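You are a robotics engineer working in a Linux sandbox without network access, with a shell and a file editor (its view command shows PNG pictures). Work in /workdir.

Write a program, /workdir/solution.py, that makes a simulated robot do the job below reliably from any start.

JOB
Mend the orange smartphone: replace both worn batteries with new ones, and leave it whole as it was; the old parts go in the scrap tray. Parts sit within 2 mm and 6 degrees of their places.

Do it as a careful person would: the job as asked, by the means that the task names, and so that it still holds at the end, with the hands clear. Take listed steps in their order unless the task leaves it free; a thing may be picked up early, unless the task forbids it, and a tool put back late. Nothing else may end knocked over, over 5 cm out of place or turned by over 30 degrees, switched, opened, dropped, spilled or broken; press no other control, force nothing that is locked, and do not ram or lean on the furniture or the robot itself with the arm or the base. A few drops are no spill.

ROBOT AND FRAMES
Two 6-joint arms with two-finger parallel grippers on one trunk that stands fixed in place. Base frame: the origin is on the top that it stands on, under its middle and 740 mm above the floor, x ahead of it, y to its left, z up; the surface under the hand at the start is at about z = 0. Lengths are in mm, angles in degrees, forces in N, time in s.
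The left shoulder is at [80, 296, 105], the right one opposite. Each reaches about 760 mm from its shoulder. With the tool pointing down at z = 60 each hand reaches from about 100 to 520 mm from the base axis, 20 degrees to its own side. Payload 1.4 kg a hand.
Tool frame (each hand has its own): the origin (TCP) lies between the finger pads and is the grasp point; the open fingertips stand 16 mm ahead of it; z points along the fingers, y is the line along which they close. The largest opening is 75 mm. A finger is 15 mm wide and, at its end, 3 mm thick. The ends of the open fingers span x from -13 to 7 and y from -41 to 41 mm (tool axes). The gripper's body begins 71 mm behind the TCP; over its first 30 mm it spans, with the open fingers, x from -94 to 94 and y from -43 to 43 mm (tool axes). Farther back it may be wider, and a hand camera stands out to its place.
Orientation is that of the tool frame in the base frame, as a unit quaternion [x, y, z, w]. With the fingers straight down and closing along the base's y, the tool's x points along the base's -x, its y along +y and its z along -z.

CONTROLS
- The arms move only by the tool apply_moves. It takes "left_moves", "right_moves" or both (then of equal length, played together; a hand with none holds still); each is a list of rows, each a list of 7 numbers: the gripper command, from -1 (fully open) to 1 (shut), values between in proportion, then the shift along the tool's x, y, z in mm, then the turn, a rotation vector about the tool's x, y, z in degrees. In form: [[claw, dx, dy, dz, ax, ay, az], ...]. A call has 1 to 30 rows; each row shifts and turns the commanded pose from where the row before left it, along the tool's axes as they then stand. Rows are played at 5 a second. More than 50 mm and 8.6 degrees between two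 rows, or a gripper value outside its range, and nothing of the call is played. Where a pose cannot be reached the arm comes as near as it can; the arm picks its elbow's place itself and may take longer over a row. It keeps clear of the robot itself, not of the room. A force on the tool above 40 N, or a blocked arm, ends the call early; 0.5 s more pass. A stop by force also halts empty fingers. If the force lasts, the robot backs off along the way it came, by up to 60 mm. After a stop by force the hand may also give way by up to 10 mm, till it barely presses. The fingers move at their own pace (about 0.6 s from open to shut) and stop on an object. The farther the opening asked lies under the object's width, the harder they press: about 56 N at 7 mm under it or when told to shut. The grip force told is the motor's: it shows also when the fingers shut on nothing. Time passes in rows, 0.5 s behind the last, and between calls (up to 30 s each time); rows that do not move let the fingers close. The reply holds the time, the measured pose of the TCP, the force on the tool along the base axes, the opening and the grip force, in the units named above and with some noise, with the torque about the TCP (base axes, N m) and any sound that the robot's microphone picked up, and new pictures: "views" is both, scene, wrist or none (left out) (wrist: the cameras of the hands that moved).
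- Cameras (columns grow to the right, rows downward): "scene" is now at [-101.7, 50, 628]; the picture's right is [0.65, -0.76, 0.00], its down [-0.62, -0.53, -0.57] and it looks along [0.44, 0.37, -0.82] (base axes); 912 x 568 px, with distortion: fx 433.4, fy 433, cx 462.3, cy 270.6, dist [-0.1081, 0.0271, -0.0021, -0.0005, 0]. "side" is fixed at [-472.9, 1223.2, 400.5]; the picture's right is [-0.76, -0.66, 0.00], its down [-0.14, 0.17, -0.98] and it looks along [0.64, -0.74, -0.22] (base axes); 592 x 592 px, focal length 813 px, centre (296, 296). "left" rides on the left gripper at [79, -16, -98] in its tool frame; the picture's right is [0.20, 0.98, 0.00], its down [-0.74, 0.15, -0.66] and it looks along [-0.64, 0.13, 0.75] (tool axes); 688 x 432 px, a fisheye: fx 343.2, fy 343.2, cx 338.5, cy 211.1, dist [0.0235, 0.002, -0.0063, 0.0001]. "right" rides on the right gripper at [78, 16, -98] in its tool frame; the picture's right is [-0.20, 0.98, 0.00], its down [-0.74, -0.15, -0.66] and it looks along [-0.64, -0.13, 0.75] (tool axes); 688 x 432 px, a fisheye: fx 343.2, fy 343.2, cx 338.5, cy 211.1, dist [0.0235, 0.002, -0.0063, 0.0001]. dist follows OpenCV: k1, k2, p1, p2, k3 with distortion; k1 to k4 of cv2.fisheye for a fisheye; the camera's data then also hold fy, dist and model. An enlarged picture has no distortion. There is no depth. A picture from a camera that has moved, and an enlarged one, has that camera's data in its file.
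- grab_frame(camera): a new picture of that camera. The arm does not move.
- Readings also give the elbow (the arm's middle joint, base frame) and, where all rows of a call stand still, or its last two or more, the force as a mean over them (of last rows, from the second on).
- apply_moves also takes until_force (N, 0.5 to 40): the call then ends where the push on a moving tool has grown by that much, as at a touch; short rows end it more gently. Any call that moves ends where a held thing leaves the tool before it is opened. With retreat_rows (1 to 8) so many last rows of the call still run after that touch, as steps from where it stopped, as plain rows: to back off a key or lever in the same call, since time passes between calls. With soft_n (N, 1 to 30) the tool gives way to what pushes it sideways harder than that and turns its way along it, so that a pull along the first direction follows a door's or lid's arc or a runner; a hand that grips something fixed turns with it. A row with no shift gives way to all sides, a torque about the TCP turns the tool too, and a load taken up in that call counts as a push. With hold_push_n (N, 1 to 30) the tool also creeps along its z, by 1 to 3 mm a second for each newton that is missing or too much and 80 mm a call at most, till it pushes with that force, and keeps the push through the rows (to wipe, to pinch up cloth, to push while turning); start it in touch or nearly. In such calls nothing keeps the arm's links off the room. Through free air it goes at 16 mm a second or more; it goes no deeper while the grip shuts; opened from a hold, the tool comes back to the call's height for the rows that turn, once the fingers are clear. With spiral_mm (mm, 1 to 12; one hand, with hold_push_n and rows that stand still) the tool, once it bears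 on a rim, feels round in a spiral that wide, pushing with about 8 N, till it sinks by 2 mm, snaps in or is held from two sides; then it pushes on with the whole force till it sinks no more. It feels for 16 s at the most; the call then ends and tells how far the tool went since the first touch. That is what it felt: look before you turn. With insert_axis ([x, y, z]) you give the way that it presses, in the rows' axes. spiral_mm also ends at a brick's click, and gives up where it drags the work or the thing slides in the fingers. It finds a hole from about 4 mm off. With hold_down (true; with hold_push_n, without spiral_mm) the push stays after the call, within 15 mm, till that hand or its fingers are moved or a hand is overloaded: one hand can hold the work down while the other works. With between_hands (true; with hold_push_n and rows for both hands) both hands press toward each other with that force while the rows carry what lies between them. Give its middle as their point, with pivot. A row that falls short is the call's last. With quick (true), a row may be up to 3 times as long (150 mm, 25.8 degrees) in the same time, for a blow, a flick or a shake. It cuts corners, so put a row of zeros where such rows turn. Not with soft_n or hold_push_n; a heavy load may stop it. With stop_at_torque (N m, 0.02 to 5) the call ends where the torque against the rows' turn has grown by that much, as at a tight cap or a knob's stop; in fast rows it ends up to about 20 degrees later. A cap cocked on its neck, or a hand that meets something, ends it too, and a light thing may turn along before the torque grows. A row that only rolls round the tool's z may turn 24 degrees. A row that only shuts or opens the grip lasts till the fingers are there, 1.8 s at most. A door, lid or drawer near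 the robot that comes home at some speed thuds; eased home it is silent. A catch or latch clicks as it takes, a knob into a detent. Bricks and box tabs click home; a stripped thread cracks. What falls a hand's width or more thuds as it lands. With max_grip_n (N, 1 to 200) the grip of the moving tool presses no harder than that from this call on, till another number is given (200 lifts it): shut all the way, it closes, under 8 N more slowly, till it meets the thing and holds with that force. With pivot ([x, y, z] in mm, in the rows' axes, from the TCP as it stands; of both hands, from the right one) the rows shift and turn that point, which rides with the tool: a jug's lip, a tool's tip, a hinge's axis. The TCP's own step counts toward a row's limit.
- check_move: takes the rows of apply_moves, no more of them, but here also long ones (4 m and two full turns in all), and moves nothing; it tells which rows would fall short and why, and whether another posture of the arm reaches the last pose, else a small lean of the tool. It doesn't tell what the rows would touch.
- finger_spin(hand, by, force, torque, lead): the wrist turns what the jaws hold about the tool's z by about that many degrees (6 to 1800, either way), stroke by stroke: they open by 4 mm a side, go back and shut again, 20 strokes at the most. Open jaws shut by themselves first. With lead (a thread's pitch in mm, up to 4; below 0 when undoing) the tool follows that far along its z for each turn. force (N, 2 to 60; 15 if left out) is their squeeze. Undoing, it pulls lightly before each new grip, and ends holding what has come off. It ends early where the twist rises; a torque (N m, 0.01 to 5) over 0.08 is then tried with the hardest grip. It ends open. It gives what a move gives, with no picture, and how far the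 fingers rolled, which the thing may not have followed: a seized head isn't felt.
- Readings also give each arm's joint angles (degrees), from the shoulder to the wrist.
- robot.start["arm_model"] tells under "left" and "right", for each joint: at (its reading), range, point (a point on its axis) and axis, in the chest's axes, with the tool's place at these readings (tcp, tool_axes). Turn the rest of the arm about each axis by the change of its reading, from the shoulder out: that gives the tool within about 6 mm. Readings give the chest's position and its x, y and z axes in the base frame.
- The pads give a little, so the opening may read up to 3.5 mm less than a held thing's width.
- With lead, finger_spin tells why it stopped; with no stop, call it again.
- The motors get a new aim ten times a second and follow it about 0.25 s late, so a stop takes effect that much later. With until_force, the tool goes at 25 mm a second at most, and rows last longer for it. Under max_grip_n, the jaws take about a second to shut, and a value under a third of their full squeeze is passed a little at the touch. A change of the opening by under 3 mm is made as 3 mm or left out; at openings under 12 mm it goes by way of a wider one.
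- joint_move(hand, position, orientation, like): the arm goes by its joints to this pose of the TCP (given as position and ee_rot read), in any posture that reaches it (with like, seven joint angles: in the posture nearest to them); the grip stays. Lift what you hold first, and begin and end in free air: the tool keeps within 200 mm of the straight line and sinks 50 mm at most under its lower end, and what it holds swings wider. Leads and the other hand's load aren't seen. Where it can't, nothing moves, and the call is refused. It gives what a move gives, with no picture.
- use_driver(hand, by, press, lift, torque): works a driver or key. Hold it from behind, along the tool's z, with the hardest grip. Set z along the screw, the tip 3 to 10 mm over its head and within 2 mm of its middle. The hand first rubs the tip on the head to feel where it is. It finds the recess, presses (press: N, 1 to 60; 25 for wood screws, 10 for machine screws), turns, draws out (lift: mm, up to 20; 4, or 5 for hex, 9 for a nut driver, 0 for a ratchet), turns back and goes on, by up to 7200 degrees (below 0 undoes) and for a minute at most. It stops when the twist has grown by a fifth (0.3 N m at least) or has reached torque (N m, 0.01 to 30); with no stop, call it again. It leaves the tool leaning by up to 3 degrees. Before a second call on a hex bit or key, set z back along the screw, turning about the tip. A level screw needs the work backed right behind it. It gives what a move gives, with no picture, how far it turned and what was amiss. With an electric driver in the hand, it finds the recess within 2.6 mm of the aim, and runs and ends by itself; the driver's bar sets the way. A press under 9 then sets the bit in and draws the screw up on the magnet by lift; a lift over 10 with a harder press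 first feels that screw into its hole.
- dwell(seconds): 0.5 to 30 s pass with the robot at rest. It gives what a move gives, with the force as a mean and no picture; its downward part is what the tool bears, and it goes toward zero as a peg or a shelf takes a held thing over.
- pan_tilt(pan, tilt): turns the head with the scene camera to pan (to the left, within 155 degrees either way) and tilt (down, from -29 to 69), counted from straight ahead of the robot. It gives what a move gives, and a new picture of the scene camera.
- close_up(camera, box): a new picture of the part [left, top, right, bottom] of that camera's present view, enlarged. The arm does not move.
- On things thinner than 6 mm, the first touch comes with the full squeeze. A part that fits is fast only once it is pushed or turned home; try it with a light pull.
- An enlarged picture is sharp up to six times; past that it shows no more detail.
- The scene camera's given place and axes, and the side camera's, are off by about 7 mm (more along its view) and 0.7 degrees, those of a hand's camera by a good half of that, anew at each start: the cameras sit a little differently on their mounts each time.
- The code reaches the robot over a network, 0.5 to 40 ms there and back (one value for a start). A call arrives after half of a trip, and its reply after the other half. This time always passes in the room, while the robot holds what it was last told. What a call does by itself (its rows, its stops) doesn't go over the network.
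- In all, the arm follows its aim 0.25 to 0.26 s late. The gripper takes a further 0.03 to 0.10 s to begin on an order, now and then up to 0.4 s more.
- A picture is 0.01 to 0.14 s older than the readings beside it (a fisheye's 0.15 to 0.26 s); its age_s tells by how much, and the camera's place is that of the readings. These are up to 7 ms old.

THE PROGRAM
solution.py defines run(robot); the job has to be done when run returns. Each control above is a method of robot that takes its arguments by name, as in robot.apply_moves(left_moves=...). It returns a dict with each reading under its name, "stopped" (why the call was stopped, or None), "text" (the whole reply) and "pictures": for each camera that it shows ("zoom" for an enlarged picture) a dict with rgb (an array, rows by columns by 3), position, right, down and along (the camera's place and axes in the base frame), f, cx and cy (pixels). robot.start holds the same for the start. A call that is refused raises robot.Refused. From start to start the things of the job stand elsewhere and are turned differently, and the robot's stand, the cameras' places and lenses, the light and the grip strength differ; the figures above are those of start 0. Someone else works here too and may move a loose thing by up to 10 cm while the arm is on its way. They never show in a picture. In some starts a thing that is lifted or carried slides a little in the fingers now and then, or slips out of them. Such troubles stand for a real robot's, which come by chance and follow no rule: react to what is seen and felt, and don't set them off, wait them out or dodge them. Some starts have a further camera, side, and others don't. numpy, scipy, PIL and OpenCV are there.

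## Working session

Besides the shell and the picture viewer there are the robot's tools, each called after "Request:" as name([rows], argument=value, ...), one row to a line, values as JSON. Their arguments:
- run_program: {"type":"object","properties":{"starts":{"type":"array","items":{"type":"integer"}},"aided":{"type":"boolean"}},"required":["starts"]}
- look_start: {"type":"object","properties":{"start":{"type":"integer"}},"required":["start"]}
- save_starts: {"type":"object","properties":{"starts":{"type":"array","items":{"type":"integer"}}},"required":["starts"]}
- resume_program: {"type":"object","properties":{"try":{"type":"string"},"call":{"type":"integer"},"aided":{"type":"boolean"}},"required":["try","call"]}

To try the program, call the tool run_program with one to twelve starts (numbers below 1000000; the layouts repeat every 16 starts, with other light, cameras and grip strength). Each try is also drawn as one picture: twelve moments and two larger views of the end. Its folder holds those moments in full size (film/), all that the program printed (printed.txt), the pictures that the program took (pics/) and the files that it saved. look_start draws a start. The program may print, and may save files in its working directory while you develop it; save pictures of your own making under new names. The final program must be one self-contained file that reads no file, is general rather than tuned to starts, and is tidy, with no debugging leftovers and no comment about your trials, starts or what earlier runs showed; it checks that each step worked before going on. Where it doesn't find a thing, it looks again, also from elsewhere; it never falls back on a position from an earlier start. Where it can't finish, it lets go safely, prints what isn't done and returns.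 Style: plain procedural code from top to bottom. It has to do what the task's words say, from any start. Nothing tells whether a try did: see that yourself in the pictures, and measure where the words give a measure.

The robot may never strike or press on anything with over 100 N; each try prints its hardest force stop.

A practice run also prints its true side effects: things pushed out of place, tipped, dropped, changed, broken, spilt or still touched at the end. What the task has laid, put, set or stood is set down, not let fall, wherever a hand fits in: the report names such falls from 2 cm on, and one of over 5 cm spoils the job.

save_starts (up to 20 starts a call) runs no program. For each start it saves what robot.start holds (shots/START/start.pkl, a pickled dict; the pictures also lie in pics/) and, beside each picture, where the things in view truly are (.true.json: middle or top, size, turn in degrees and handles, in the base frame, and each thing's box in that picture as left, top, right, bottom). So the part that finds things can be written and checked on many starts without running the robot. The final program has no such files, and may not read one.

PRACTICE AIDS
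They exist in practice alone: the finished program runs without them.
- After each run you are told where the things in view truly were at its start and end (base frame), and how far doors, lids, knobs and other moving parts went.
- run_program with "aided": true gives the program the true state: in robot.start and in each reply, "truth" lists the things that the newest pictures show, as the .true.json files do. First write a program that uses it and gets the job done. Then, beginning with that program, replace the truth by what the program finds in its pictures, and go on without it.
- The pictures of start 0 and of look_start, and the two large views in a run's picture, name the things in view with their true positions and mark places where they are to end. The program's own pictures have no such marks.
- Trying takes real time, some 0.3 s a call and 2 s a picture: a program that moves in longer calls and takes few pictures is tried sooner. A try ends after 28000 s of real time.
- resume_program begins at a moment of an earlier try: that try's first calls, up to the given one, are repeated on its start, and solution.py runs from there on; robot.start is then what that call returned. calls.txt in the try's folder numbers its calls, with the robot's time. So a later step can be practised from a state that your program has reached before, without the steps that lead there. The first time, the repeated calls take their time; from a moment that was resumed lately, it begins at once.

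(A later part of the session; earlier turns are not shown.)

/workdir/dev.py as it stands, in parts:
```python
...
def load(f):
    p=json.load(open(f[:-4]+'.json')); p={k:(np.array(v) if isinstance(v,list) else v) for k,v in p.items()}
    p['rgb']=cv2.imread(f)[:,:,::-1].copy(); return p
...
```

Request:
resume_program(try="006_start3", call=34, aided=true)

```text
start 3: the program ran to its end; ended at 163 s after 158 calls; force stops 0; side effects: none; picture: runs/008_start3/film.png
truly, at the start (base frame, mm): blue battery middle [281.0, 550.0, 14.0], turned -93.0 degrees; blue battery middle [201.0, 554.0, 14.0], turned -93.0 degrees; phone cover middle [319.0, 348.0, 29.0], turned -90.0 degrees; scrap tray top [349.0, 163.0, 4.0], turned -90.0 degrees; power bank cover middle [404.0, -188.0, 10.0], turned -90.0 degrees; orange phone leaflet middle [559.0, 286.0, 133.0], turned -87.0 degrees; black work mat middle [354.0, -188.0, 2.0], turned -90.0 degrees; scrap tray middle [349.0, 163.0, 11.0], turned -90.0 degrees; power bank case middle [312.0, -188.0, 10.0], turned -90.0 degrees; power bank leaflet middle [583.0, -188.0, 133.0], turned -90.0 degrees; charge display middle [389.0, -8.0, 14.0], turned -90.0 degrees; small parts mat middle [349.0, -8.0, 5.0], turned -90.0 degrees; charger board middle [315.0, -8.0, 14.0], turned -90.0 degrees; green parts mat middle [241.0, 552.0, 5.0], turned -93.0 degrees
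truly, at the end (base frame, mm): blue battery middle [281.0, 550.0, 14.0], turned -93.0 degrees; blue battery middle [201.0, 554.0, 14.0], turned -93.0 degrees; camera module middle [310.0, 401.0, 27.0], turned -90.0 degrees; charging board middle [319.0, 295.0, 25.0], turned -90.0 degrees; connector shield middle [188.0, 412.0, 4.0], turned -92.0 degrees; charging coil middle [209.0, 326.0, 9.0], turned -92.0 degrees; speaker module middle [167.0, 323.0, 4.0], turned -92.0 degrees; phone cover middle [185.0, 201.0, 5.0], turned -137.0 degrees; worn battery middle [350.0, 188.0, 8.0], turned -92.0 degrees; worn battery middle [352.0, 152.0, 8.0], turned -92.0 degrees; scrap tray top [349.0, 163.0, 4.0], turned -90.0 degrees; green parts mat middle [241.0, 552.0, 5.0], turned -93.0 degrees; power bank cover middle [404.0, -188.0, 10.0], turned -90.0 degrees; black work mat middle [354.0, -188.0, 2.0], turned -90.0 degrees; power bank case middle [312.0, -188.0, 10.0], turned -90.0 degrees; power bank leaflet middle [583.0, -188.0, 133.0], turned -90.0 degrees
': [30.0, 40.0, 7.0], 'yaw': -92.0, 'tilt': 0, 'foot_top_z': [4.0, 11.0]}
    {'name': 'worn battery', 'centre': [352.0, 152.0, 8.0], 'size': [30.0, 40.0, 7.0], 'yaw': -92.0, 'tilt': 0, 'foot_top_z': [4.0, 11.0]}
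    {'name': 'scrap tray', 'top': [349.0, 163.0, 4.0], 'size': [92.0, 122.0], 'yaw': -90.0}
    {'name': 'scrap tray', 'centre': [349.0, 163.0, 11.0], 'size': [100.0, 130.0, 22.0], 'yaw': -90.0, 'tilt': 0, 'foot_top_z': [0.0, 22.0]}
    {'name': 'charger board', 'centre': [315.0, -8.0, 14.0], 'size': [25.0, 36.0, 7.0], 'yaw': -90.0, 'tilt': 0, 'foot_top_z': [10.0, 17.0]}
go t=155.8 p=[321.6 305.4  71.4] w=74.9 gf=0.0 F=[0.5, 0.0, 1.1] T=[0.01, 0.01, 0.01] st=None err=[ 0.07 -0.28  3.83] rerr=[ 0.43  0.15 -0.24]
go t=156.5 p=[321.  306.1  67.4] w=74.9 gf=0.1 F=[0.1, 0.6, 1.1] T=[0.0, 0.04, -0.01] st=None err=[-0.53  0.42 -0.17] rerr=[ 0.43 -0.01  0.01]
  loc empty [np.int64(120), 120, np.float64(0.09151361126570653)] tip [ -0.21 -44.28  50.73] rot [ 0.84 -0.13 -0.08] d [-2.05 -0.27 -0.87  0.11 -0.41  0.08]
go t=157.5 p=[317.7 338.8  63.5] w=74.9 gf=0.0 F=[-0.8, 0.0, -0.9] T=[0.02, -0.02, 0.02] st=None err=[-2.39 -0.78 -2.57] rerr=[-0.62 -0.13  0.01]
go t=158.2 p=[321.9 340.2  66.6] w=74.9 gf=0.1 F=[0.2, 0.1, -0.9] T=[-0.02, -0.01, 0.0] st=None err=[1.81 0.62 0.53] rerr=[-0.12 -0.61  0.02]
  loc empty [np.int64(96), 96, np.float64(0.059386624396753074)] tip [  1.47 -10.6   49.46] rot [-0.64 -0.55  0.18] d [-0.04  0.54  1.04 -0.05  0.49 -0.17]
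go t=159.2 p=[319.7 375.   66.3] w=74.9 gf=0.0 F=[-0.8, -0.5, -0.6] T=[0.03, 0.01, 0.06] st=None err=[ 0.33 -2.56 -0.47] rerr=[-0.06  0.01  0.09]
go t=159.9 p=[318.4 378.5  67.4] w=74.9 gf=0.0 F=[-0.3, -1.3, -0.7] T=[-0.01, -0.04, 0.01] st=None err=[-0.97  0.94  0.63] rerr=[-0.06  0.01  0.09]
  loc empty [np.int64(81), 81, np.float64(0.0639193571696238)] tip [-1.43 24.76 50.79] rot [-0.3   0.03 -0.01] d [ 3.12  0.5  -0.12 -0.02  0.24  0.1 ]
go t=160.8 p=[319.6 422.4  68.1] w=74.9 gf=0.0 F=[-1.8, -1.4, -0.3] T=[-0.01, -0.03, 0.03] st=None err=[ 1.31 -1.27  1.67] rerr=[0.1  0.27 0.15]
go t=161.6 p=[318.9 425.5  66.5] w=74.9 gf=0.0 F=[1.6, 0.9, 0.5] T=[0.0, 0.01, 0.02] st=None err=[0.61 1.83 0.07] rerr=[ 0.18  0.03 -0.01]
  loc empty [np.int64(62), 62, np.float64(0.038577347044619834)] tip [ 0.09 71.07 50.68] rot [-0.13  0.15  0.24] d [ 0.7   0.54 -0.61 -0.13  0.31 -0.26]
go t=163.1 p=[229.9 480.6  94.2] w=74.9 gf=0.1 F=[-0.3, -0.6, -1.5] T=[0.05, -0.01, 0.02] st=None err=[-0.1  0.6 -5.8] rerr=[-0.41  0.08 -0.16]
```

```bash
cd /workdir; sed -n 22,40p runs/006_start3/calls.txt | tr '\n' ';'; grep -v "blue battery\|charge\|scrap\|camera module\|cover'" runs/008_start3/printed.txt | cut -c1-170 | head -150
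```

```text
22 22.1 s apply_moves;23 22.1 s close_up;24 23.4 s apply_moves;25 25.9 s apply_moves;26 26.6 s apply_moves;27 28.3 s apply_moves;28 30.0 s apply_moves;29 30.1 s close_up;30 33.2 s apply_moves;31 34.1 s apply_moves;32 35.4 s apply_moves;33 35.4 s close_up;34 37.3 s apply_moves;35 38.7 s apply_moves;36 39.4 s apply_moves;37 39.4 s close_up;38 40.3 s apply_moves;39 41.0 s apply_moves;40 41.0 s close_up;go t=38.6 p=[313.2 353.   80.6] w=74.9 gf=0.0 F=[-0.2, -0.3, -0.4] T=[-0.04, -0.01, -0.01] st=None err=[-5.8  0.   0.6] rerr=[-0.16  0.32  0.65]
go t=39.4 p=[320.9 354.9  73.3] w=74.9 gf=0.1 F=[-1.0, -0.2, -0.2] T=[0.01, -0.01, 0.01] st=None err=[1.9 1.9 3.3] rerr=[ 0.24 -0.41  0.16]
  loc  [np.int64(89), 89, np.float64(0.07323425037714701)] tip [-0.57  4.62 57.9 ] rot [ 0.6   1.09 -1.39] d [-0.83  0.06 -0.73  0.23  0.09 -0.1 ]
  loc  [np.int64(89), 89, np.float64(0.05316598221919533)] tip [-0.22  4.75 57.3 ] rot [ 0.6   1.01 -1.39] d [-0.13 -0.34  0.59  0.08 -0.01  0.  ]
===== speaker
go t=40.6 p=[324.  305.1  59.8] w=56.1 gf=0.0 F=[0.3, -0.8, 0.2] T=[0.01, 0.06, -0.01] st=None err=[ 1.48  1.83 -1.54] rerr=[-0.37  0.52 -0.42]
go t=41.4 p=[322.4 301.4  53.8] w=56.1 gf=0.1 F=[-0.8, 0.9, -0.4] T=[-0.01, 0.01, -0.04] st=None err=[-0.29 -1.83 -0.54] rerr=[-0.13 -0.04  0.23]
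  loc speaker_above [np.int64(84), 89, np.float64(0.10502782915297083)] tip [  1.58 -47.94  37.15] rot [ 0.43 -0.27 -0.12] d [-0.74 -1.86  0.3   0.23 -0.55  0.35]
go t=42.8 p=[321.6 302.   51.5] w=56.1 gf=0.1 F=[0.0, 0.0, 1.0] T=[0.0, 0.02, -0.02] st=None err=[ 0.67 -0.36  0.9 ] rerr=[ 0.44 -0.26 -0.11]
go t=44.5 p=[322.4 301.6  44. ] w=56.1 gf=0.1 F=[0.9, -0.4, 0.8] T=[0.02, -0.01, -0.01] st=None err=[ 1.3  -0.64  1.4 ] rerr=[ 0.11 -0.11 -0.11]
  loc speaker_at [np.int64(79), 86, np.float64(0.1140604049190573)] tip [  1.8  -49.03  28.19] rot [ 0.46 -0.27 -0.28] d [ 1.45 -0.42 -0.83  0.16 -0.35  0.17]
rel t=45.4 p=[321.9 301.7  41.3] w=56.1 gf=0.1 F=[-0.3, -0.3, 1.3] T=[0.02, -0.03, -0.02] st=None
grip t=46.5 p=[321.5 301.7  41.3] w=47.5 gf=18.9 F=[0.4, 0.9, 1.5] T=[0.02, 0.02, -0.03] st=None
  loc speaker_grip [np.int64(71), 73, np.float64(0.08930150780621182)] tip [  0.73 -48.99  24.57] rot [-0.05 -0.16 -0.31] d [ 0.02  0.09  0.94 -0.02  0.27  0.03]
lift t=47.3 p=[321.2 301.6  41.5] w=47.5 gf=18.2 F=[-0.3, -0.4, -0.5] T=[-0.04, -0.01, 0.01] st=None
lift t=48.0 p=[320.9 301.7  41.6] w=47.5 gf=18.6 F=[0.6, 0.2, -2.4] T=[0.01, -0.01, -0.03] st=None
lift t=48.7 p=[320.9 301.4  41.5] w=47.5 gf=18.5 F=[0.6, 0.5, -4.2] T=[-0.05, -0.02, 0.03] st=None
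lift t=49.4 p=[321.1 302.   44. ] w=47.5 gf=18.3 F=[0.1, -0.4, -1.3] T=[0.02, -0.02, 0.01] st=None
lift t=50.1 p=[320.7 301.8  48. ] w=47.5 gf=18.6 F=[0.5, 0.1, -0.5] T=[0.02, -0.02, 0.03] st=None
lift t=50.9 p=[320.2 301.9  50. ] w=47.5 gf=18.4 F=[-0.5, 0.0, -0.9] T=[-0.01, -0.01, 0.01] st=None
lift t=51.6 p=[321.2 301.6  51.8] w=47.5 gf=18.5 F=[-0.7, -0.3, -0.6] T=[0.0, 0.04, 0.01] st=None
  loc speaker_up [np.int64(79), 81, np.float64(0.08659599252855141)] tip [  0.63 -48.93  35.05] rot [-0.09  0.04 -0.3 ] d [-0.35 -0.06  0.02 -0.03 -0.12 -0.09]
rel t=52.7 p=[320.2 302.   77.1] w=47.5 gf=18.6 F=[-0.7, 0.0, -1.0] T=[-0.01, -0.03, 0.01] st=None
go t=54.6 p=[171.2 326.2  72.3] w=47.5 gf=19.2 F=[0.3, 0.6, 0.4] T=[0.0, -0.05, 0.03] st=None err=[21.2 -3.8  2.3] rerr=[-0.24 -0.73  0.49]
go t=55.4 p=[171.2 326.2  72.3] w=47.5 gf=18.7 F=[0.5, -0.3, 0.0] T=[0.01, 0.0, 0.0] st=None err=[21.2 -3.8 36.3] rerr=[-0.24 -0.73  0.65]
touch t=59.9 p=[169.6 325.6  71. ] w=47.5 gf=18.6 F=[1.4, -1.2, -0.6] T=[-0.01, -0.03, -0.04] st=None
rel t=60.8 p=[172.  326.2  71.5] w=57.8 gf=0.0 F=[1.1, 0.3, 0.9] T=[0.01, 0.08, -0.03] st=None
rel t=61.9 p=[169.2 324.1  89.6] w=57.8 gf=0.0 F=[0.7, -0.1, 0.5] T=[0.0, -0.04, 0.0] st=None
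rel t=63.1 p=[170.2 324.9 117.9] w=57.8 gf=0.1 F=[0.1, -0.6, -1.4] T=[0.03, -0.02, -0.04] st=None
    {'name': 'charging board', 'centre': [319.0, 295.0, 25.0], 'size': [14.0, 36.0, 5.0], 'yaw': -90.0, 'tilt': 0, 'foot_top_z': [22.0, 27.0]}
    {'name': 'connector shield', 'centre': [319.0, 375.0, 26.0], 'size': [30.0, 48.0, 8.0], 'yaw': -90.0, 'tilt': 0, 'foot_top_z': [22.0, 31.0]}
    {'name': 'charging coil', 'centre': [319.0, 337.0, 26.0], 'size': [36.0, 48.0, 8.0], 'yaw': -90.0, 'tilt': 0, 'foot_top_z': [22.0, 31.0]}
    {'name': 'speaker module', 'centre': [167.0, 323.0, 4.0], 'size': [26.0, 48.0, 8.0], 'yaw': -92.0, 'tilt': 0, 'foot_top_z': [0.0, 9.0]}
    {'name': 'worn battery', 'centre': [319.0, 355.0, 26.0], 'size': [30.0, 40.0, 7.0], 'yaw': -90.0, 'tilt': 0, 'foot_top_z': [22.0, 29.0]}
    {'name': 'worn battery', 'centre': [319.0, 322.0, 26.0], 'size': [30.0, 40.0, 7.0], 'yaw': -90.0, 'tilt': 0, 'foot_top_z': [22.0, 29.0]}
===== coil
go t=65.0 p=[315.2 340.2  62.6] w=57.8 gf=0.0 F=[-1.0, 0.2, -0.2] T=[0.04, 0.0, 0.04] st=None err=[-3.85  0.55  1.62] rerr=[ 0.23  0.53 -0.06]
go t=65.8 p=[323.1 339.4  56.4] w=57.8 gf=0.0 F=[1.2, 0.8, 0.6] T=[-0.03, 0.05, -0.01] st=None err=[ 3.92 -0.11  2.42] rerr=[ 0.24 -0.28 -0.05]
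  loc coil_above [np.int64(76), 80, np.float64(0.1070480986053935)] tip [  1.83 -10.96  40.14] rot [-0.22  0.09  0.14] d [-0.39  2.1   0.19 -0.38  0.45 -0.2 ]
go t=67.2 p=[320.9 339.3  50. ] w=57.8 gf=0.1 F=[0.0, 0.0, -0.2] T=[0.0, 0.02, 0.01] st=None err=[-0.51  0.13 -0.22] rerr=[-0.23  0.25  0.21]
go t=68.9 p=[322.3 339.4  42.4] w=57.8 gf=0.1 F=[-1.1, 0.5, 0.0] T=[0.0, 0.04, 0.03] st=None err=[0.69 0.32 0.18] rerr=[-0.14 -0.16  0.13]
  loc coil_at [np.int64(71), 73, np.float64(0.13126440543829754)] tip [  1.53 -11.47  25.5 ] rot [-0.25 -0.26  0.08] d [ 0.7  -0.75  0.67  0.1   0.11  0.05]
grip t=70.5 p=[321.6 339.2  41.2] w=47.5 gf=20.1 F=[0.2, 0.9, 1.0] T=[0.0, 0.01, 0.02] st=None
  loc coil_grip [np.int64(68), 70, np.float64(0.13801213361279568)] tip [  0.88 -11.98  24.46] rot [-0.18 -0.21  0.06] d [ 0.36 -0.09 -0.14 -0.05 -0.06  0.02]
lift t=71.2 p=[321.4 339.3  41.4] w=47.5 gf=19.6 F=[-0.2, -0.4, -1.3] T=[-0.01, -0.01, 0.01] st=None
lift t=71.9 p=[321.3 339.3  41.4] w=47.5 gf=20.3 F=[0.1, 0.6, -2.3] T=[-0.02, -0.02, -0.01] st=None
lift t=72.6 p=[320.8 339.4  41.6] w=47.5 gf=20.5 F=[1.0, -0.6, -3.1] T=[0.0, -0.05, -0.03] st=None
lift t=73.3 p=[321.5 339.7  44.6] w=47.5 gf=20.2 F=[-0.6, 0.8, -0.6] T=[0.01, -0.01, 0.0] st=None
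lift t=74.1 p=[320.1 339.4  46.4] w=47.5 gf=20.4 F=[-0.7, 0.8, -0.1] T=[-0.02, -0.02, 0.01] st=None
lift t=74.8 p=[320.3 339.6  49.2] w=47.5 gf=20.4 F=[-0.4, -0.3, -0.8] T=[0.02, -0.04, 0.0] st=None
lift t=75.5 p=[321.1 339.3  51.3] w=47.5 gf=19.9 F=[-0.4, -0.1, -0.6] T=[0.02, 0.02, -0.02] st=None
  loc coil_up [np.int64(71), 73, np.float64(0.11144423396758704)] tip [  0.27 -11.99  34.09] rot [-0.24  0.05 -0.05] d [-0.01  0.29  0.48 -0.01 -0.02  0.11]
rel t=76.7 p=[320.2 339.1  77.2] w=47.5 gf=20.2 F=[0.0, 0.5, -1.0] T=[0.01, -0.01, 0.01] st=None
go t=78.2 p=[219.1 332.4  71. ] w=47.5 gf=19.9 F=[1.2, 0.3, -0.1] T=[-0.02, 0.01, 0.06] st=None err=[4.1 2.4 1. ] rerr=[ 0.24 -0.73 -0.16]
go t=79.3 p=[213.1 330.   36.1] w=47.5 gf=20.3 F=[-2.1, -0.3, 0.4] T=[0.01, 0.0, -0.04] st=None err=[-1.9  0.   0.1] rerr=[-0.   -0.16 -0.4 ]
touch t=81.7 p=[212.6 328.8  27. ] w=47.5 gf=20.1 F=[0.1, 0.6, 0.6] T=[-0.01, 0.04, -0.01] st=stopped in row 9 (left hand): the force on the tool changed by as much as wa
rel t=82.6 p=[212.4 329.3  27. ] w=57.8 gf=0.0 F=[0.6, -0.1, 0.7] T=[0.01, -0.02, 0.0] st=None
rel t=83.7 p=[210.5 327.4  46.4] w=57.8 gf=0.0 F=[-0.2, -0.1, -1.1] T=[0.03, -0.02, -0.01] st=None
rel t=84.8 p=[210.3 327.1  75.4] w=57.8 gf=0.0 F=[0.2, 0.1, -0.8] T=[0.0, -0.02, 0.01] st=None
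    {'name': 'charging board', 'centre': [319.0, 295.0, 25.0], 'size': [14.0, 36.0, 5.0], 'yaw': -90.0, 'tilt': 0, 'foot_top_z': [22.0, 27.0]}
    {'name': 'connector shield', 'centre': [319.0, 375.0, 26.0], 'size': [30.0, 48.0, 8.0], 'yaw': -90.0, 'tilt': 0, 'foot_top_z': [22.0, 31.0]}
    {'name': 'charging coil', 'centre': [209.0, 326.0, 9.0], 'size': [36.0, 48.0, 8.0], 'yaw': -92.0, 'tilt': 11, 'foot_top_z': [0.0, 17.0]}
    {'name': 'speaker module', 'centre': [167.0, 323.0, 4.0], 'size': [26.0, 48.0, 8.0], 'yaw': -92.0, 'tilt': 0, 'foot_top_z': [0.0, 9.0]}
    {'name': 'worn battery', 'centre': [319.0, 355.0, 26.0], 'size': [30.0, 40.0, 7.0], 'yaw': -90.0, 'tilt': 0, 'foot_top_z': [22.0, 29.0]}
    {'name': 'worn battery', 'centre': [319.0, 322.0, 26.0], 'size': [30.0, 40.0, 7.0], 'yaw': -90.0, 'tilt': 0, 'foot_top_z': [22.0, 29.0]}
===== shield
go t=86.4 p=[318.6 380.1  62.7] w=57.8 gf=0.1 F=[-0.7, -0.5, -0.4] T=[-0.02, 0.05, -0.01] st=None err=[-0.6   1.8   0.96] rerr=[ 0.41  0.05 -0.05]
go t=87.1 p=[322.3 378.9  58.2] w=57.8 gf=0.0 F=[0.8, 0.1, -0.1] T=[0.01, 0.01, -0.02] st=None err=[2.93 0.67 3.46] rerr=[ 0.09 -0.12 -0.05]
  loc shield_above [np.int64(69), 71, np.float64(0.054493440425318694)] tip [ 1.33 28.42 42.79] rot [ 0.07 -0.2   0.3 ] d [-0.87  1.76 -1.41  0.08  0.01 -0.35]
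go t=88.4 p=[319.4 378.   48.4] w=57.8 gf=0.0 F=[-0.5, 0.6, 1.0] T=[0.01, 0.02, 0.03] st=None err=[-1.88  0.63 -0.99] rerr=[ 0.07 -0.2   0.3 ]
go t=90.2 p=[321.6 377.8  41.5] w=57.8 gf=0.1 F=[-0.8, 0.4, 0.4] T=[-0.01, 0.0, 0.0] st=None err=[0.13 0.52 0.1 ] rerr=[-0.09  0.12 -0.03]
  loc shield_at [np.int64(63), 65, np.float64(0.06850605431382074)] tip [ 0.75 25.73 25.15] rot [-0.44  0.23 -0.2 ] d [ 1.66 -0.67  0.96 -0.1   0.35  0.17]
grip t=91.5 p=[321.6 377.   41.6] w=47.5 gf=19.0 F=[-0.7, 0.9, 1.4] T=[-0.01, -0.03, -0.01] st=None
  loc shield_grip [np.int64(59), 61, np.float64(0.0694433578437992)] tip [ 0.8  25.06 24.95] rot [-0.35  0.33 -0.15] d [-0.11 -0.1   0.3  -0.02 -0.01 -0.04]
lift t=92.3 p=[321.2 377.1  41.8] w=47.5 gf=18.8 F=[-0.6, -0.5, -2.4] T=[-0.01, -0.02, 0.0] st=None
lift t=93.0 p=[321.1 376.7  41.9] w=47.5 gf=18.7 F=[0.1, 1.4, -3.4] T=[-0.05, -0.04, 0.02] st=None
lift t=93.7 p=[321.5 376.9  43.9] w=47.5 gf=18.9 F=[-0.7, -0.4, -1.9] T=[-0.02, -0.03, -0.01] st=None
lift t=94.4 p=[320.8 376.7  45.1] w=47.5 gf=19.1 F=[0.2, -0.4, -0.4] T=[0.03, -0.01, 0.0] st=None
lift t=95.1 p=[320.2 376.2  48. ] w=47.5 gf=19.2 F=[-0.1, 0.7, -1.1] T=[0.04, 0.01, 0.01] st=None
lift t=95.8 p=[320.5 375.7  49.1] w=47.5 gf=19.1 F=[0.3, 0.3, 0.1] T=[-0.03, 0.03, 0.0] st=None
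lift t=96.5 p=[319.9 375.2  51.2] w=47.5 gf=19.1 F=[0.3, -0.3, -0.4] T=[0.0, 0.03, 0.0] st=None
  loc shield_up [np.int64(65), 67, np.float64(0.06862449633098393)] tip [-0.69 23.71 34.11] rot [-0.53  0.76 -0.18] d [-0.51 -0.16  0.47 -0.03 -0.06  0.03]
rel t=97.7 p=[320.2 376.5  76.6] w=47.5 gf=19.5 F=[-0.7, -0.1, -0.4] T=[0.02, 0.02, -0.01] st=None
go t=99.4 p=[193.9 421.5  71.3] w=47.5 gf=19.3 F=[-0.5, -0.9, 0.7] T=[-0.01, -0.04, 0.02] st=None err=[3.9 1.5 1.3] rerr=[-0.   -0.65 -0.16]
go t=100.4 p=[188.6 419.1  38. ] w=47.5 gf=19.0 F=[0.1, 0.2, 0.3] T=[-0.02, 0.05, -0.03] st=None err=[-1.4 -0.9  2. ] rerr=[-0.   -0.32 -0.4 ]
touch t=103.7 p=[188.  418.4  20.1] w=47.5 gf=19.1 F=[-0.3, -1.0, -0.5] T=[0.0, 0.0, 0.03] st=stopped in row 14 (left hand): the force on the tool changed by as much as w
rel t=104.6 p=[187.9 418.7  20. ] w=57.8 gf=0.0 F=[0.0, 0.0, 0.2] T=[-0.02, -0.01, -0.02] st=None
rel t=105.7 p=[187.3 418.1  38.1] w=57.8 gf=0.0 F=[0.3, 0.1, -0.5] T=[0.02, -0.02, -0.01] st=None
rel t=106.9 p=[187.2 417.5  68.1] w=57.8 gf=0.1 F=[0.1, -0.9, 0.0] T=[0.02, 0.02, 0.0] st=None
    {'name': 'charging board', 'centre': [319.0, 295.0, 25.0], 'size': [14.0, 36.0, 5.0], 'yaw': -90.0, 'tilt': 0, 'foot_top_z': [22.0, 27.0]}
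    {'name': 'connector shield', 'centre': [188.0, 412.0, 4.0], 'size': [30.0, 48.0, 8.0], 'yaw': -92.0, 'tilt': 0, 'foot_top_z': [0.0, 9.0]}
    {'name': 'charging coil', 'centre': [209.0, 326.0, 9.0], 'size': [36.0, 48.0, 8.0], 'yaw': -92.0, 'tilt': 11, 'foot_top_z': [0.0, 17.0]}
    {'name': 'speaker module', 'centre': [167.0, 323.0, 4.0], 'size': [26.0, 48.0, 8.0], 'yaw': -92.0, 'tilt': 0, 'foot_top_z': [0.0, 9.0]}
    {'name': 'worn battery', 'centre': [319.0, 355.0, 26.0], 'size': [30.0, 40.0, 7.0], 'yaw': -90.0, 'tilt': 0, 'foot_top_z': [22.0, 29.0]}
    {'name': 'worn battery', 'centre': [319.0, 322.0, 26.0], 'size': [30.0, 40.0, 7.0], 'yaw': -90.0, 'tilt': 0, 'foot_top_z': [22.0, 29.0]}
===== b1
go t=108.8 p=[318.  324.9  63.2] w=47.2 gf=0.1 F=[-1.5, 0.6, -0.1] T=[0.05, 0.01, -0.04] st=None err=[-3.66 -0.54  0.76] rerr=[-0.13  0.18 -0.03]
go t=109.5 p=[322.9 325.7  57.3] w=47.2 gf=0.1 F=[-0.7, 0.1, -0.1] T=[-0.02, -0.02, -0.03] st=None err=[1.06 0.3  1.86] rerr=[-0.13  0.02 -0.03]
  loc b1_above [np.int64(83), 85, np.float64(0.10464871241801364)] tip [  0.95 -24.16  41.55] rot [ 0.11  0.11 -0.02] d [-1.55  0.14 -1.72 -0.08 -0.24  0.  ]
go t=110.9 p=[325.4 325.1  51. ] w=47.2 gf=0.2 F=[0.4, 0.4, 0.5] T=[-0.02, 0.0, -0.03] st=None err=[3.21 1.31 1.26] rerr=[ 0.19 -0.13 -0.1 ]
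go t=112.6 p=[323.7 323.7  43.9] w=47.2 gf=0.1 F=[0.1, 1.5, 5.4] T=[0.01, -0.09, 0.02] st=None err=[ 1.29 -0.01  2.15] rerr=[ 0.11 -0.05  0.22]
  loc b1_at [np.int64(73), 74, np.float64(0.08530292861468014)] tip [  2.76 -26.38  27.16] rot [ 0.23 -0.25  0.21] d [ 0.38 -1.34  0.95  0.19 -0.12  0.01]
rel t=113.6 p=[323.5 323.8  43.7] w=47.2 gf=0.0 F=[-0.3, 0.1, 4.0] T=[0.03, -0.05, 0.01] st=None
rel t=114.5 p=[323.7 323.3  43.5] w=47.2 gf=0.1 F=[-2.1, 0.5, 5.2] T=[-0.03, -0.08, 0.02] st=None
rel t=115.4 p=[323.4 323.3  43.1] w=47.2 gf=0.1 F=[-1.9, 1.0, 6.9] T=[-0.01, -0.14, 0.01] st=None
grip t=116.5 p=[321.  323.1  41.6] w=39.3 gf=16.1 F=[-1.3, 0.6, 5.5] T=[-0.01, 0.08, -0.05] st=None
  loc b1_grip [np.int64(68), 70, np.float64(0.09380120678133996)] tip [  0.57 -26.74  25.48] rot [ 0.29 -0.53  0.16] d [-0.11 -0.51 -0.56  0.12  0.1  -0.03]
lift t=117.3 p=[321.1 322.9  41.7] w=39.3 gf=16.4 F=[-1.0, 1.3, 2.1] T=[0.0, 0.04, -0.01] st=None
lift t=118.0 p=[321.  322.8  41.9] w=39.3 gf=16.1 F=[-1.0, -0.1, 0.1] T=[0.03, -0.04, 0.0] st=None
lift t=118.8 p=[321.6 324.1  42.3] w=39.3 gf=16.2 F=[0.4, 0.4, 0.8] T=[0.0, 0.0, -0.01] st=None
lift t=119.5 p=[321.9 323.4  42.6] w=39.3 gf=16.6 F=[-0.7, 1.1, -0.8] T=[0.01, -0.01, -0.02] st=None
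lift t=120.2 p=[321.4 322.9  42.7] w=39.3 gf=16.3 F=[-0.7, -0.1, -0.3] T=[-0.02, 0.0, 0.01] st=None
lift t=120.9 p=[322.9 323.4  45.3] w=39.3 gf=16.7 F=[-0.5, 0.3, -0.3] T=[0.0, -0.01, 0.05] st=None
lift t=121.7 p=[321.3 322.8  46.5] w=39.3 gf=16.3 F=[-0.7, -0.3, -0.8] T=[0.01, -0.02, 0.01] st=None
  loc b1_up [np.int64(71), 75, np.float64(0.07907750076733824)] tip [  0.63 -26.96  29.69] rot [ 0.15 -0.07  0.2 ] d [-0.19  0.21  0.68 -0.05 -0.1  -0.04]
rel t=122.8 p=[321.5 323.1  71.1] w=39.3 gf=16.5 F=[0.3, 0.3, -0.3] T=[0.03, 0.0, 0.0] st=None
go t=124.9 p=[348.5 151.5  72.9] w=39.3 gf=16.2 F=[-0.7, 0.7, -1.6] T=[-0.04, 0.01, -0.03] st=None err=[-1.5  1.5  2.9] rerr=[-0.08 -0.41  0.32]
go t=125.8 p=[354.  148.6  38. ] w=39.3 gf=16.8 F=[0.7, -0.6, 0.4] T=[-0.01, 0.02, 0.02] st=None err=[ 4.  -1.4  2. ] rerr=[0. 0. 0.]
touch t=128.5 p=[353.5 148.9  25.8] w=39.3 gf=16.5 F=[-0.7, 1.0, 0.5] T=[-0.02, 0.03, 0.01] st=stopped in row 11 (left hand): the force on the tool changed by as much as 
rel t=129.4 p=[353.5 149.1  25.8] w=50.5 gf=0.1 F=[0.4, 0.8, -0.3] T=[0.02, -0.01, 0.02] st=None
rel t=130.5 p=[352.3 149.7  43.2] w=50.5 gf=0.1 F=[-0.1, -0.3, -0.2] T=[-0.03, 0.02, -0.01] st=None
rel t=131.6 p=[351.7 150.1  73.5] w=50.5 gf=0.1 F=[-0.3, 0.0, 0.4] T=[0.01, 0.02, -0.01] st=None
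    {'name': 'charging board', 'centre': [319.0, 295.0, 25.0], 'size': [14.0, 36.0, 5.0], 'yaw': -90.0, 'tilt': 0, 'foot_top_z': [22.0, 27.0]}
    {'name': 'connector shield', 'centre': [188.0, 412.0, 4.0], 'size': [30.0, 48.0, 8.0], 'yaw': -92.0, 'tilt': 0, 'foot_top_z': [0.0, 9.0]}
    {'name': 'charging coil', 'centre': [209.0, 326.0, 9.0], 'size': [36.0, 48.0, 8.0], 'yaw': -92.0, 'tilt': 11, 'foot_top_z': [0.0, 17.0]}
    {'name': 'speaker module', 'centre': [167.0, 323.0, 4.0], 'size': [26.0, 48.0, 8.0], 'yaw': -92.0, 'tilt': 0, 'foot_top_z': [0.0, 9.0]}
    {'name': 'worn battery', 'centre': [319.0, 355.0, 26.0], 'size': [30.0, 40.0, 7.0], 'yaw': -90.0, 'tilt': 0, 'foot_top_z': [22.0, 29.0]}
    {'name': 'worn battery', 'centre': [352.0, 152.0, 8.0], 'size': [30.0, 40.0, 7.0], 'yaw': -92.0, 'tilt': 0, 'foot_top_z': [4.0, 11.0]}
===== b2
go t=134.0 p=[319.3 353.6  64.4] w=47.5 gf=0.0 F=[0.4, 0.3, -0.7] T=[0.02, 0.04, 0.07] st=None err=[-0.01 -3.35  3.05] rerr=[ 0.15  0.09 -0.28]
go t=134.7 p=[322.6 358.5  56.2] w=47.5 gf=0.1 F=[0.1, 0.2, 0.6] T=[0.02, 0.04, 0.03] st=None err=[3.13 1.64 1.84] rerr=[ 0.32 -0.39  0.21]
  loc b2_above [np.int64(68), 70, np.float64(0.046789580677336)] tip [ 1.53  5.7  41.15] rot [ 0.14 -0.27 -0.17] d [ 2.84  1.76 -1.38 -0.13  0.17  0.37]
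go t=136.1 p=[320.8 360.9  47.5] w=47.5 gf=0.1 F=[0.1, 0.5, 0.4] T=[0.02, 0.01, -0.01] st=None err=[-0.48  1.18 -1.5 ] rerr=[ 0.15 -0.1  -0.17]
go t=137.8 p=[321.8 360.   41.8] w=47.2 gf=0.2 F=[0.5, -0.3, 3.8] T=[-0.02, -0.06, 0.03] st=None err=[0.32 0.36 0.79] rerr=[ 0.24 -0.18 -0.33]
  loc b2_at [np.int64(63), 65, np.float64(0.06165711416705875)] tip [ 1.2   8.41 25.38] rot [ 0.15 -0.14 -0.03] d [-1.03 -0.8   1.42 -0.05  0.07 -0.3 ]
grip t=138.9 p=[321.6 360.2  41.9] w=39.3 gf=17.9 F=[0.2, -0.2, 1.8] T=[-0.01, 0.02, 0.01] st=None
  loc b2_grip [np.int64(61), 61, np.float64(0.052367773890752096)] tip [ 1.23  8.31 25.39] rot [ 0.1  -0.05  0.05] d [ 0.29 -0.24  0.1   0.08 -0.11  0.08]
lift t=139.7 p=[321.3 360.   41.9] w=39.3 gf=18.6 F=[1.3, 0.6, 0.2] T=[-0.01, 0.0, 0.01] st=None
lift t=140.4 p=[320.9 360.   42. ] w=39.3 gf=18.0 F=[-0.7, 0.2, -1.9] T=[-0.01, -0.02, 0.03] st=None
lift t=141.1 p=[320.3 360.2  44.5] w=39.3 gf=18.1 F=[-0.1, 0.9, -1.0] T=[0.05, -0.02, 0.0] st=None
lift t=141.8 p=[320.2 360.1  46.1] w=39.3 gf=18.2 F=[0.3, -0.3, -0.3] T=[0.02, -0.03, -0.01] st=None
lift t=142.5 p=[320.4 359.1  46.9] w=39.3 gf=18.1 F=[-0.2, -0.9, -0.3] T=[0.0, 0.0, -0.01] st=None
lift t=143.2 p=[320.2 359.4  48.9] w=39.3 gf=18.4 F=[0.4, 0.0, -1.0] T=[0.01, -0.01, 0.0] st=None
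lift t=144.0 p=[320.  360.2  51.5] w=39.3 gf=17.8 F=[-0.1, -1.0, 0.1] T=[-0.02, 0.01, -0.01] st=None
  loc b2_up [np.int64(64), 66, np.float64(0.05715545590089223)] tip [-0.23  7.63 34.52] rot [-0.29  0.56  0.01] d [ 0.53 -0.08  0.51 -0.04 -0.    0.05]
rel t=145.1 p=[318.9 359.   77.1] w=39.3 gf=18.7 F=[0.4, -0.4, 0.0] T=[0.0, 0.03, 0.02] st=None
go t=147.0 p=[351.7 193.9  70.1] w=39.3 gf=18.4 F=[-2.0, 0.2, -0.3] T=[0.0, 0.0, 0.0] st=None err=[1.7 3.9 0.1] rerr=[-0.41 -0.24  0.  ]
go t=148.0 p=[353.2 186.9  40. ] w=39.3 gf=18.4 F=[0.0, 0.0, -0.2] T=[-0.01, 0.03, 0.03] st=None err=[ 3.2 -3.1  4. ] rerr=[-0.   -0.16  0.  ]
touch t=151.1 p=[351.5 187.5  25.2] w=39.3 gf=18.2 F=[-0.2, 0.0, 0.4] T=[-0.03, -0.01, 0.02] st=stopped in row 13 (left hand): the force on the tool changed by as much as
rel t=152.0 p=[351.6 187.6  25.2] w=50.2 gf=0.0 F=[0.3, -0.2, 1.1] T=[0.0, 0.01, 0.01] st=None
```

```bash
cd /workdir; cat > t5.py <<'E'
from bundle import *
import pickle,dev,glob
L=pickle.load(open('runs/008_start3/log.pkl','rb'))
print([(i,e['tag']) for i,e in enumerate(L)])
E_=[e for e in L if e['tag']=='empty_z']
cv2.imwrite('tmp/a.png',np.vstack([np.hstack([cv2.resize(e['pic']['rgb'],(900,900),interpolation=cv2.INTER_CUBIC) for e in E_[i:i+2]]) for i in (0,2)])[:,:,::-1])
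f=sorted(glob.glob('runs/008_start3/pics/*zoom.png'))[-1]
im=cv2.resize(cv2.imread(f),None,fx=1.9,fy=1.9,interpolation=cv2.INTER_CUBIC)
cv2.imwrite('tmp/b.png',(255*(im/255.)**0.7).astype(np.uint8))
E
python3 t5.py
```

```text
[(0, ''), (1, ''), (2, 'speaker_above'), (3, 'speaker_at'), (4, 'speaker_grip'), (5, 'speaker_up'), (6, 'speaker_carry'), (7, 'speaker_parked'), (8, 'coil_above'), (9, 'coil_at'), (10, 'coil_grip'), (11, 'coil_up'), (12, 'coil_carry'), (13, 'coil_parked'), (14, 'shield_above'), (15, 'shield_at'), (16, 'shield_grip'), (17, 'shield_up'), (18, 'shield_carry'), (19, 'shield_parked'), (20, 'b1_above'), (21, 'b1_at'), (22, 'b1_grip'), (23, 'b1_up'), (24, 'b1_carry'), (25, 'b1_parked'), (26, 'b2_above'), (27, 'b2_at'), (28, 'b2_grip'), (29, 'b2_up'), (30, 'b2_carry'), (31, 'b2_parked'), (32, 'empty'), (33, 'empty_z'), (34, 'empty'), (35, 'empty_z'), (36, 'empty'), (37, 'empty_z'), (38, 'empty'), (39, 'empty_z')]
```

View /workdir/tmp/a.png

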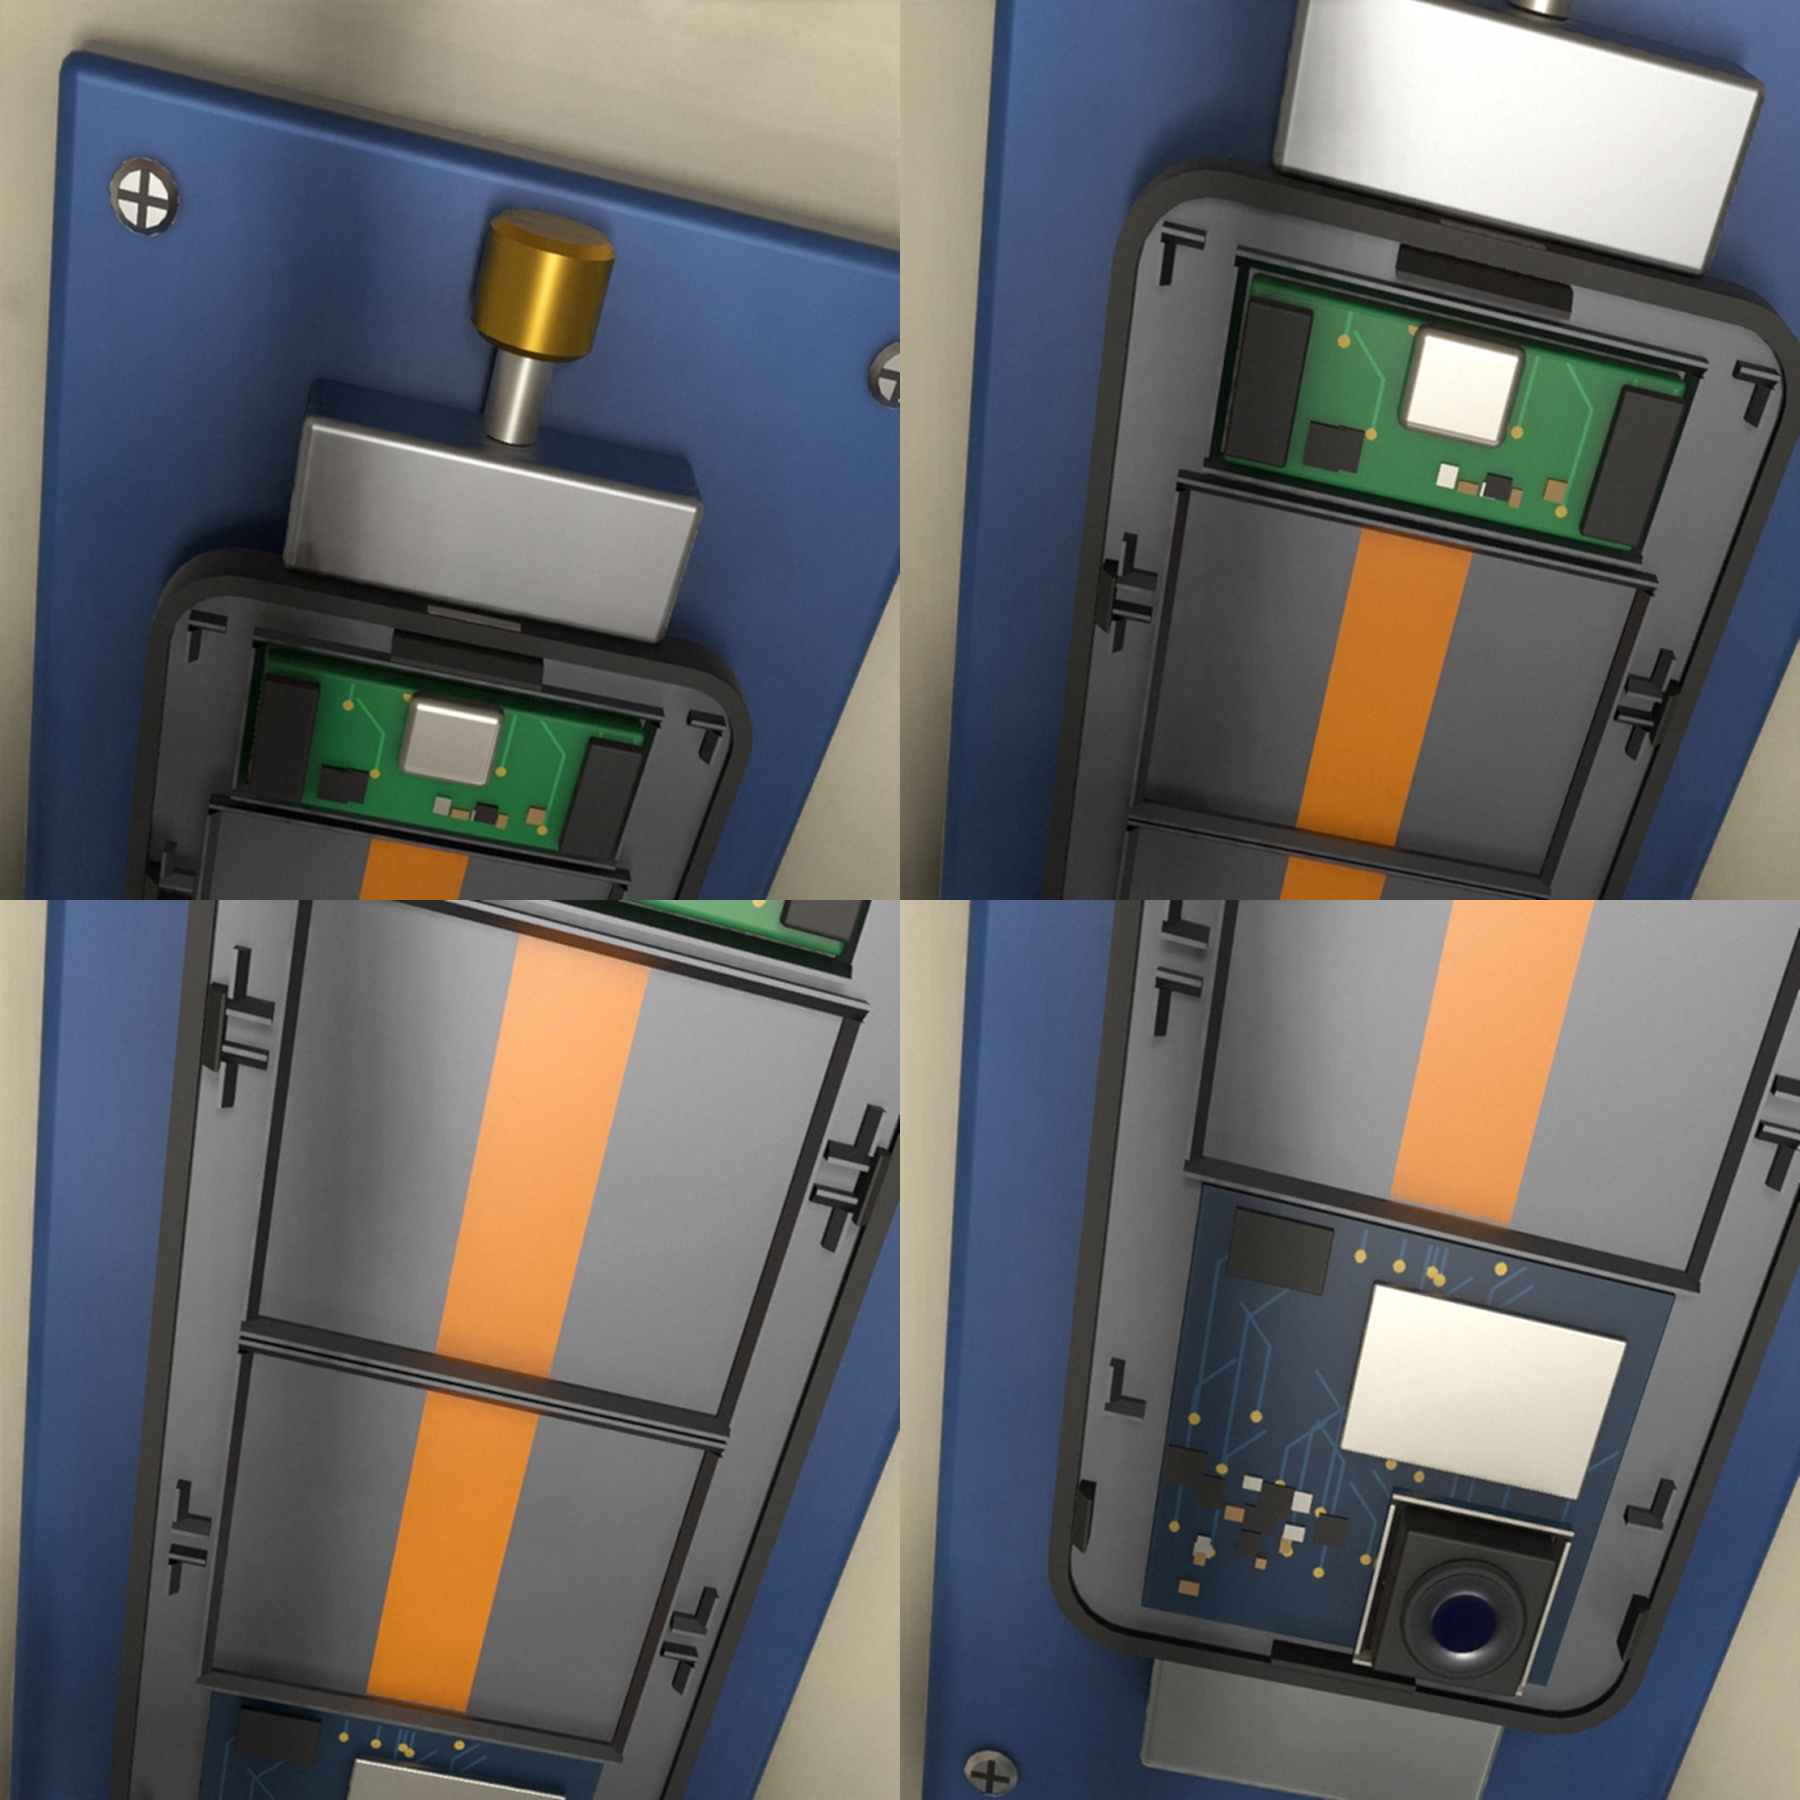

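View /workdir/tmp/b.png

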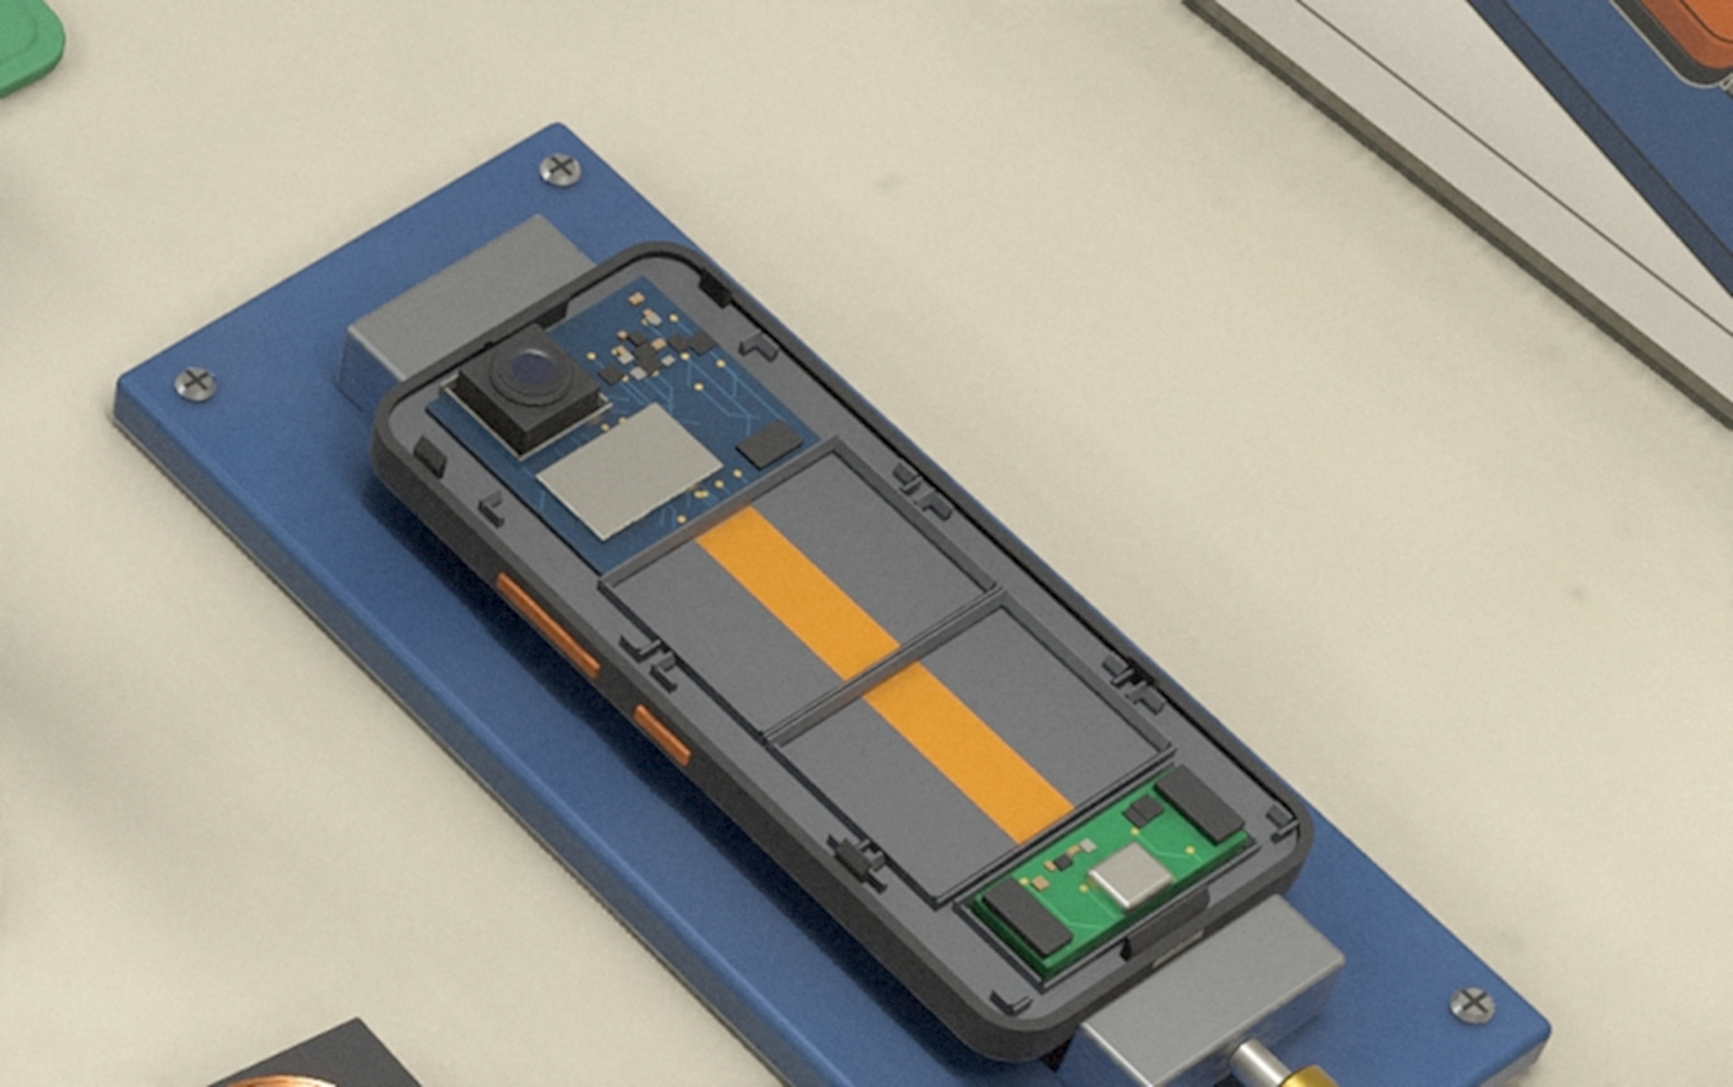

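```bash
cd /workdir; python3 - <<'E'
import pickle,cv2,numpy as np
L=pickle.load(open('runs/008_start3/log.pkl','rb'))
ims=[]
for i in (5,11,17,29,6,12,18,30,7,13,19,31):
    im=L[i]['pic']['rgb'][220:660,120:560].copy(); cv2.putText(im,L[i]['tag'],(5,20),0,.6,(255,255,0),2); ims.append(im)
cv2.imwrite('tmp/a.png',np.vstack([np.hstack(ims[i:i+4]) for i in (0,4,8)])[:,:,::-1])
E
```

```text
(no output)
```

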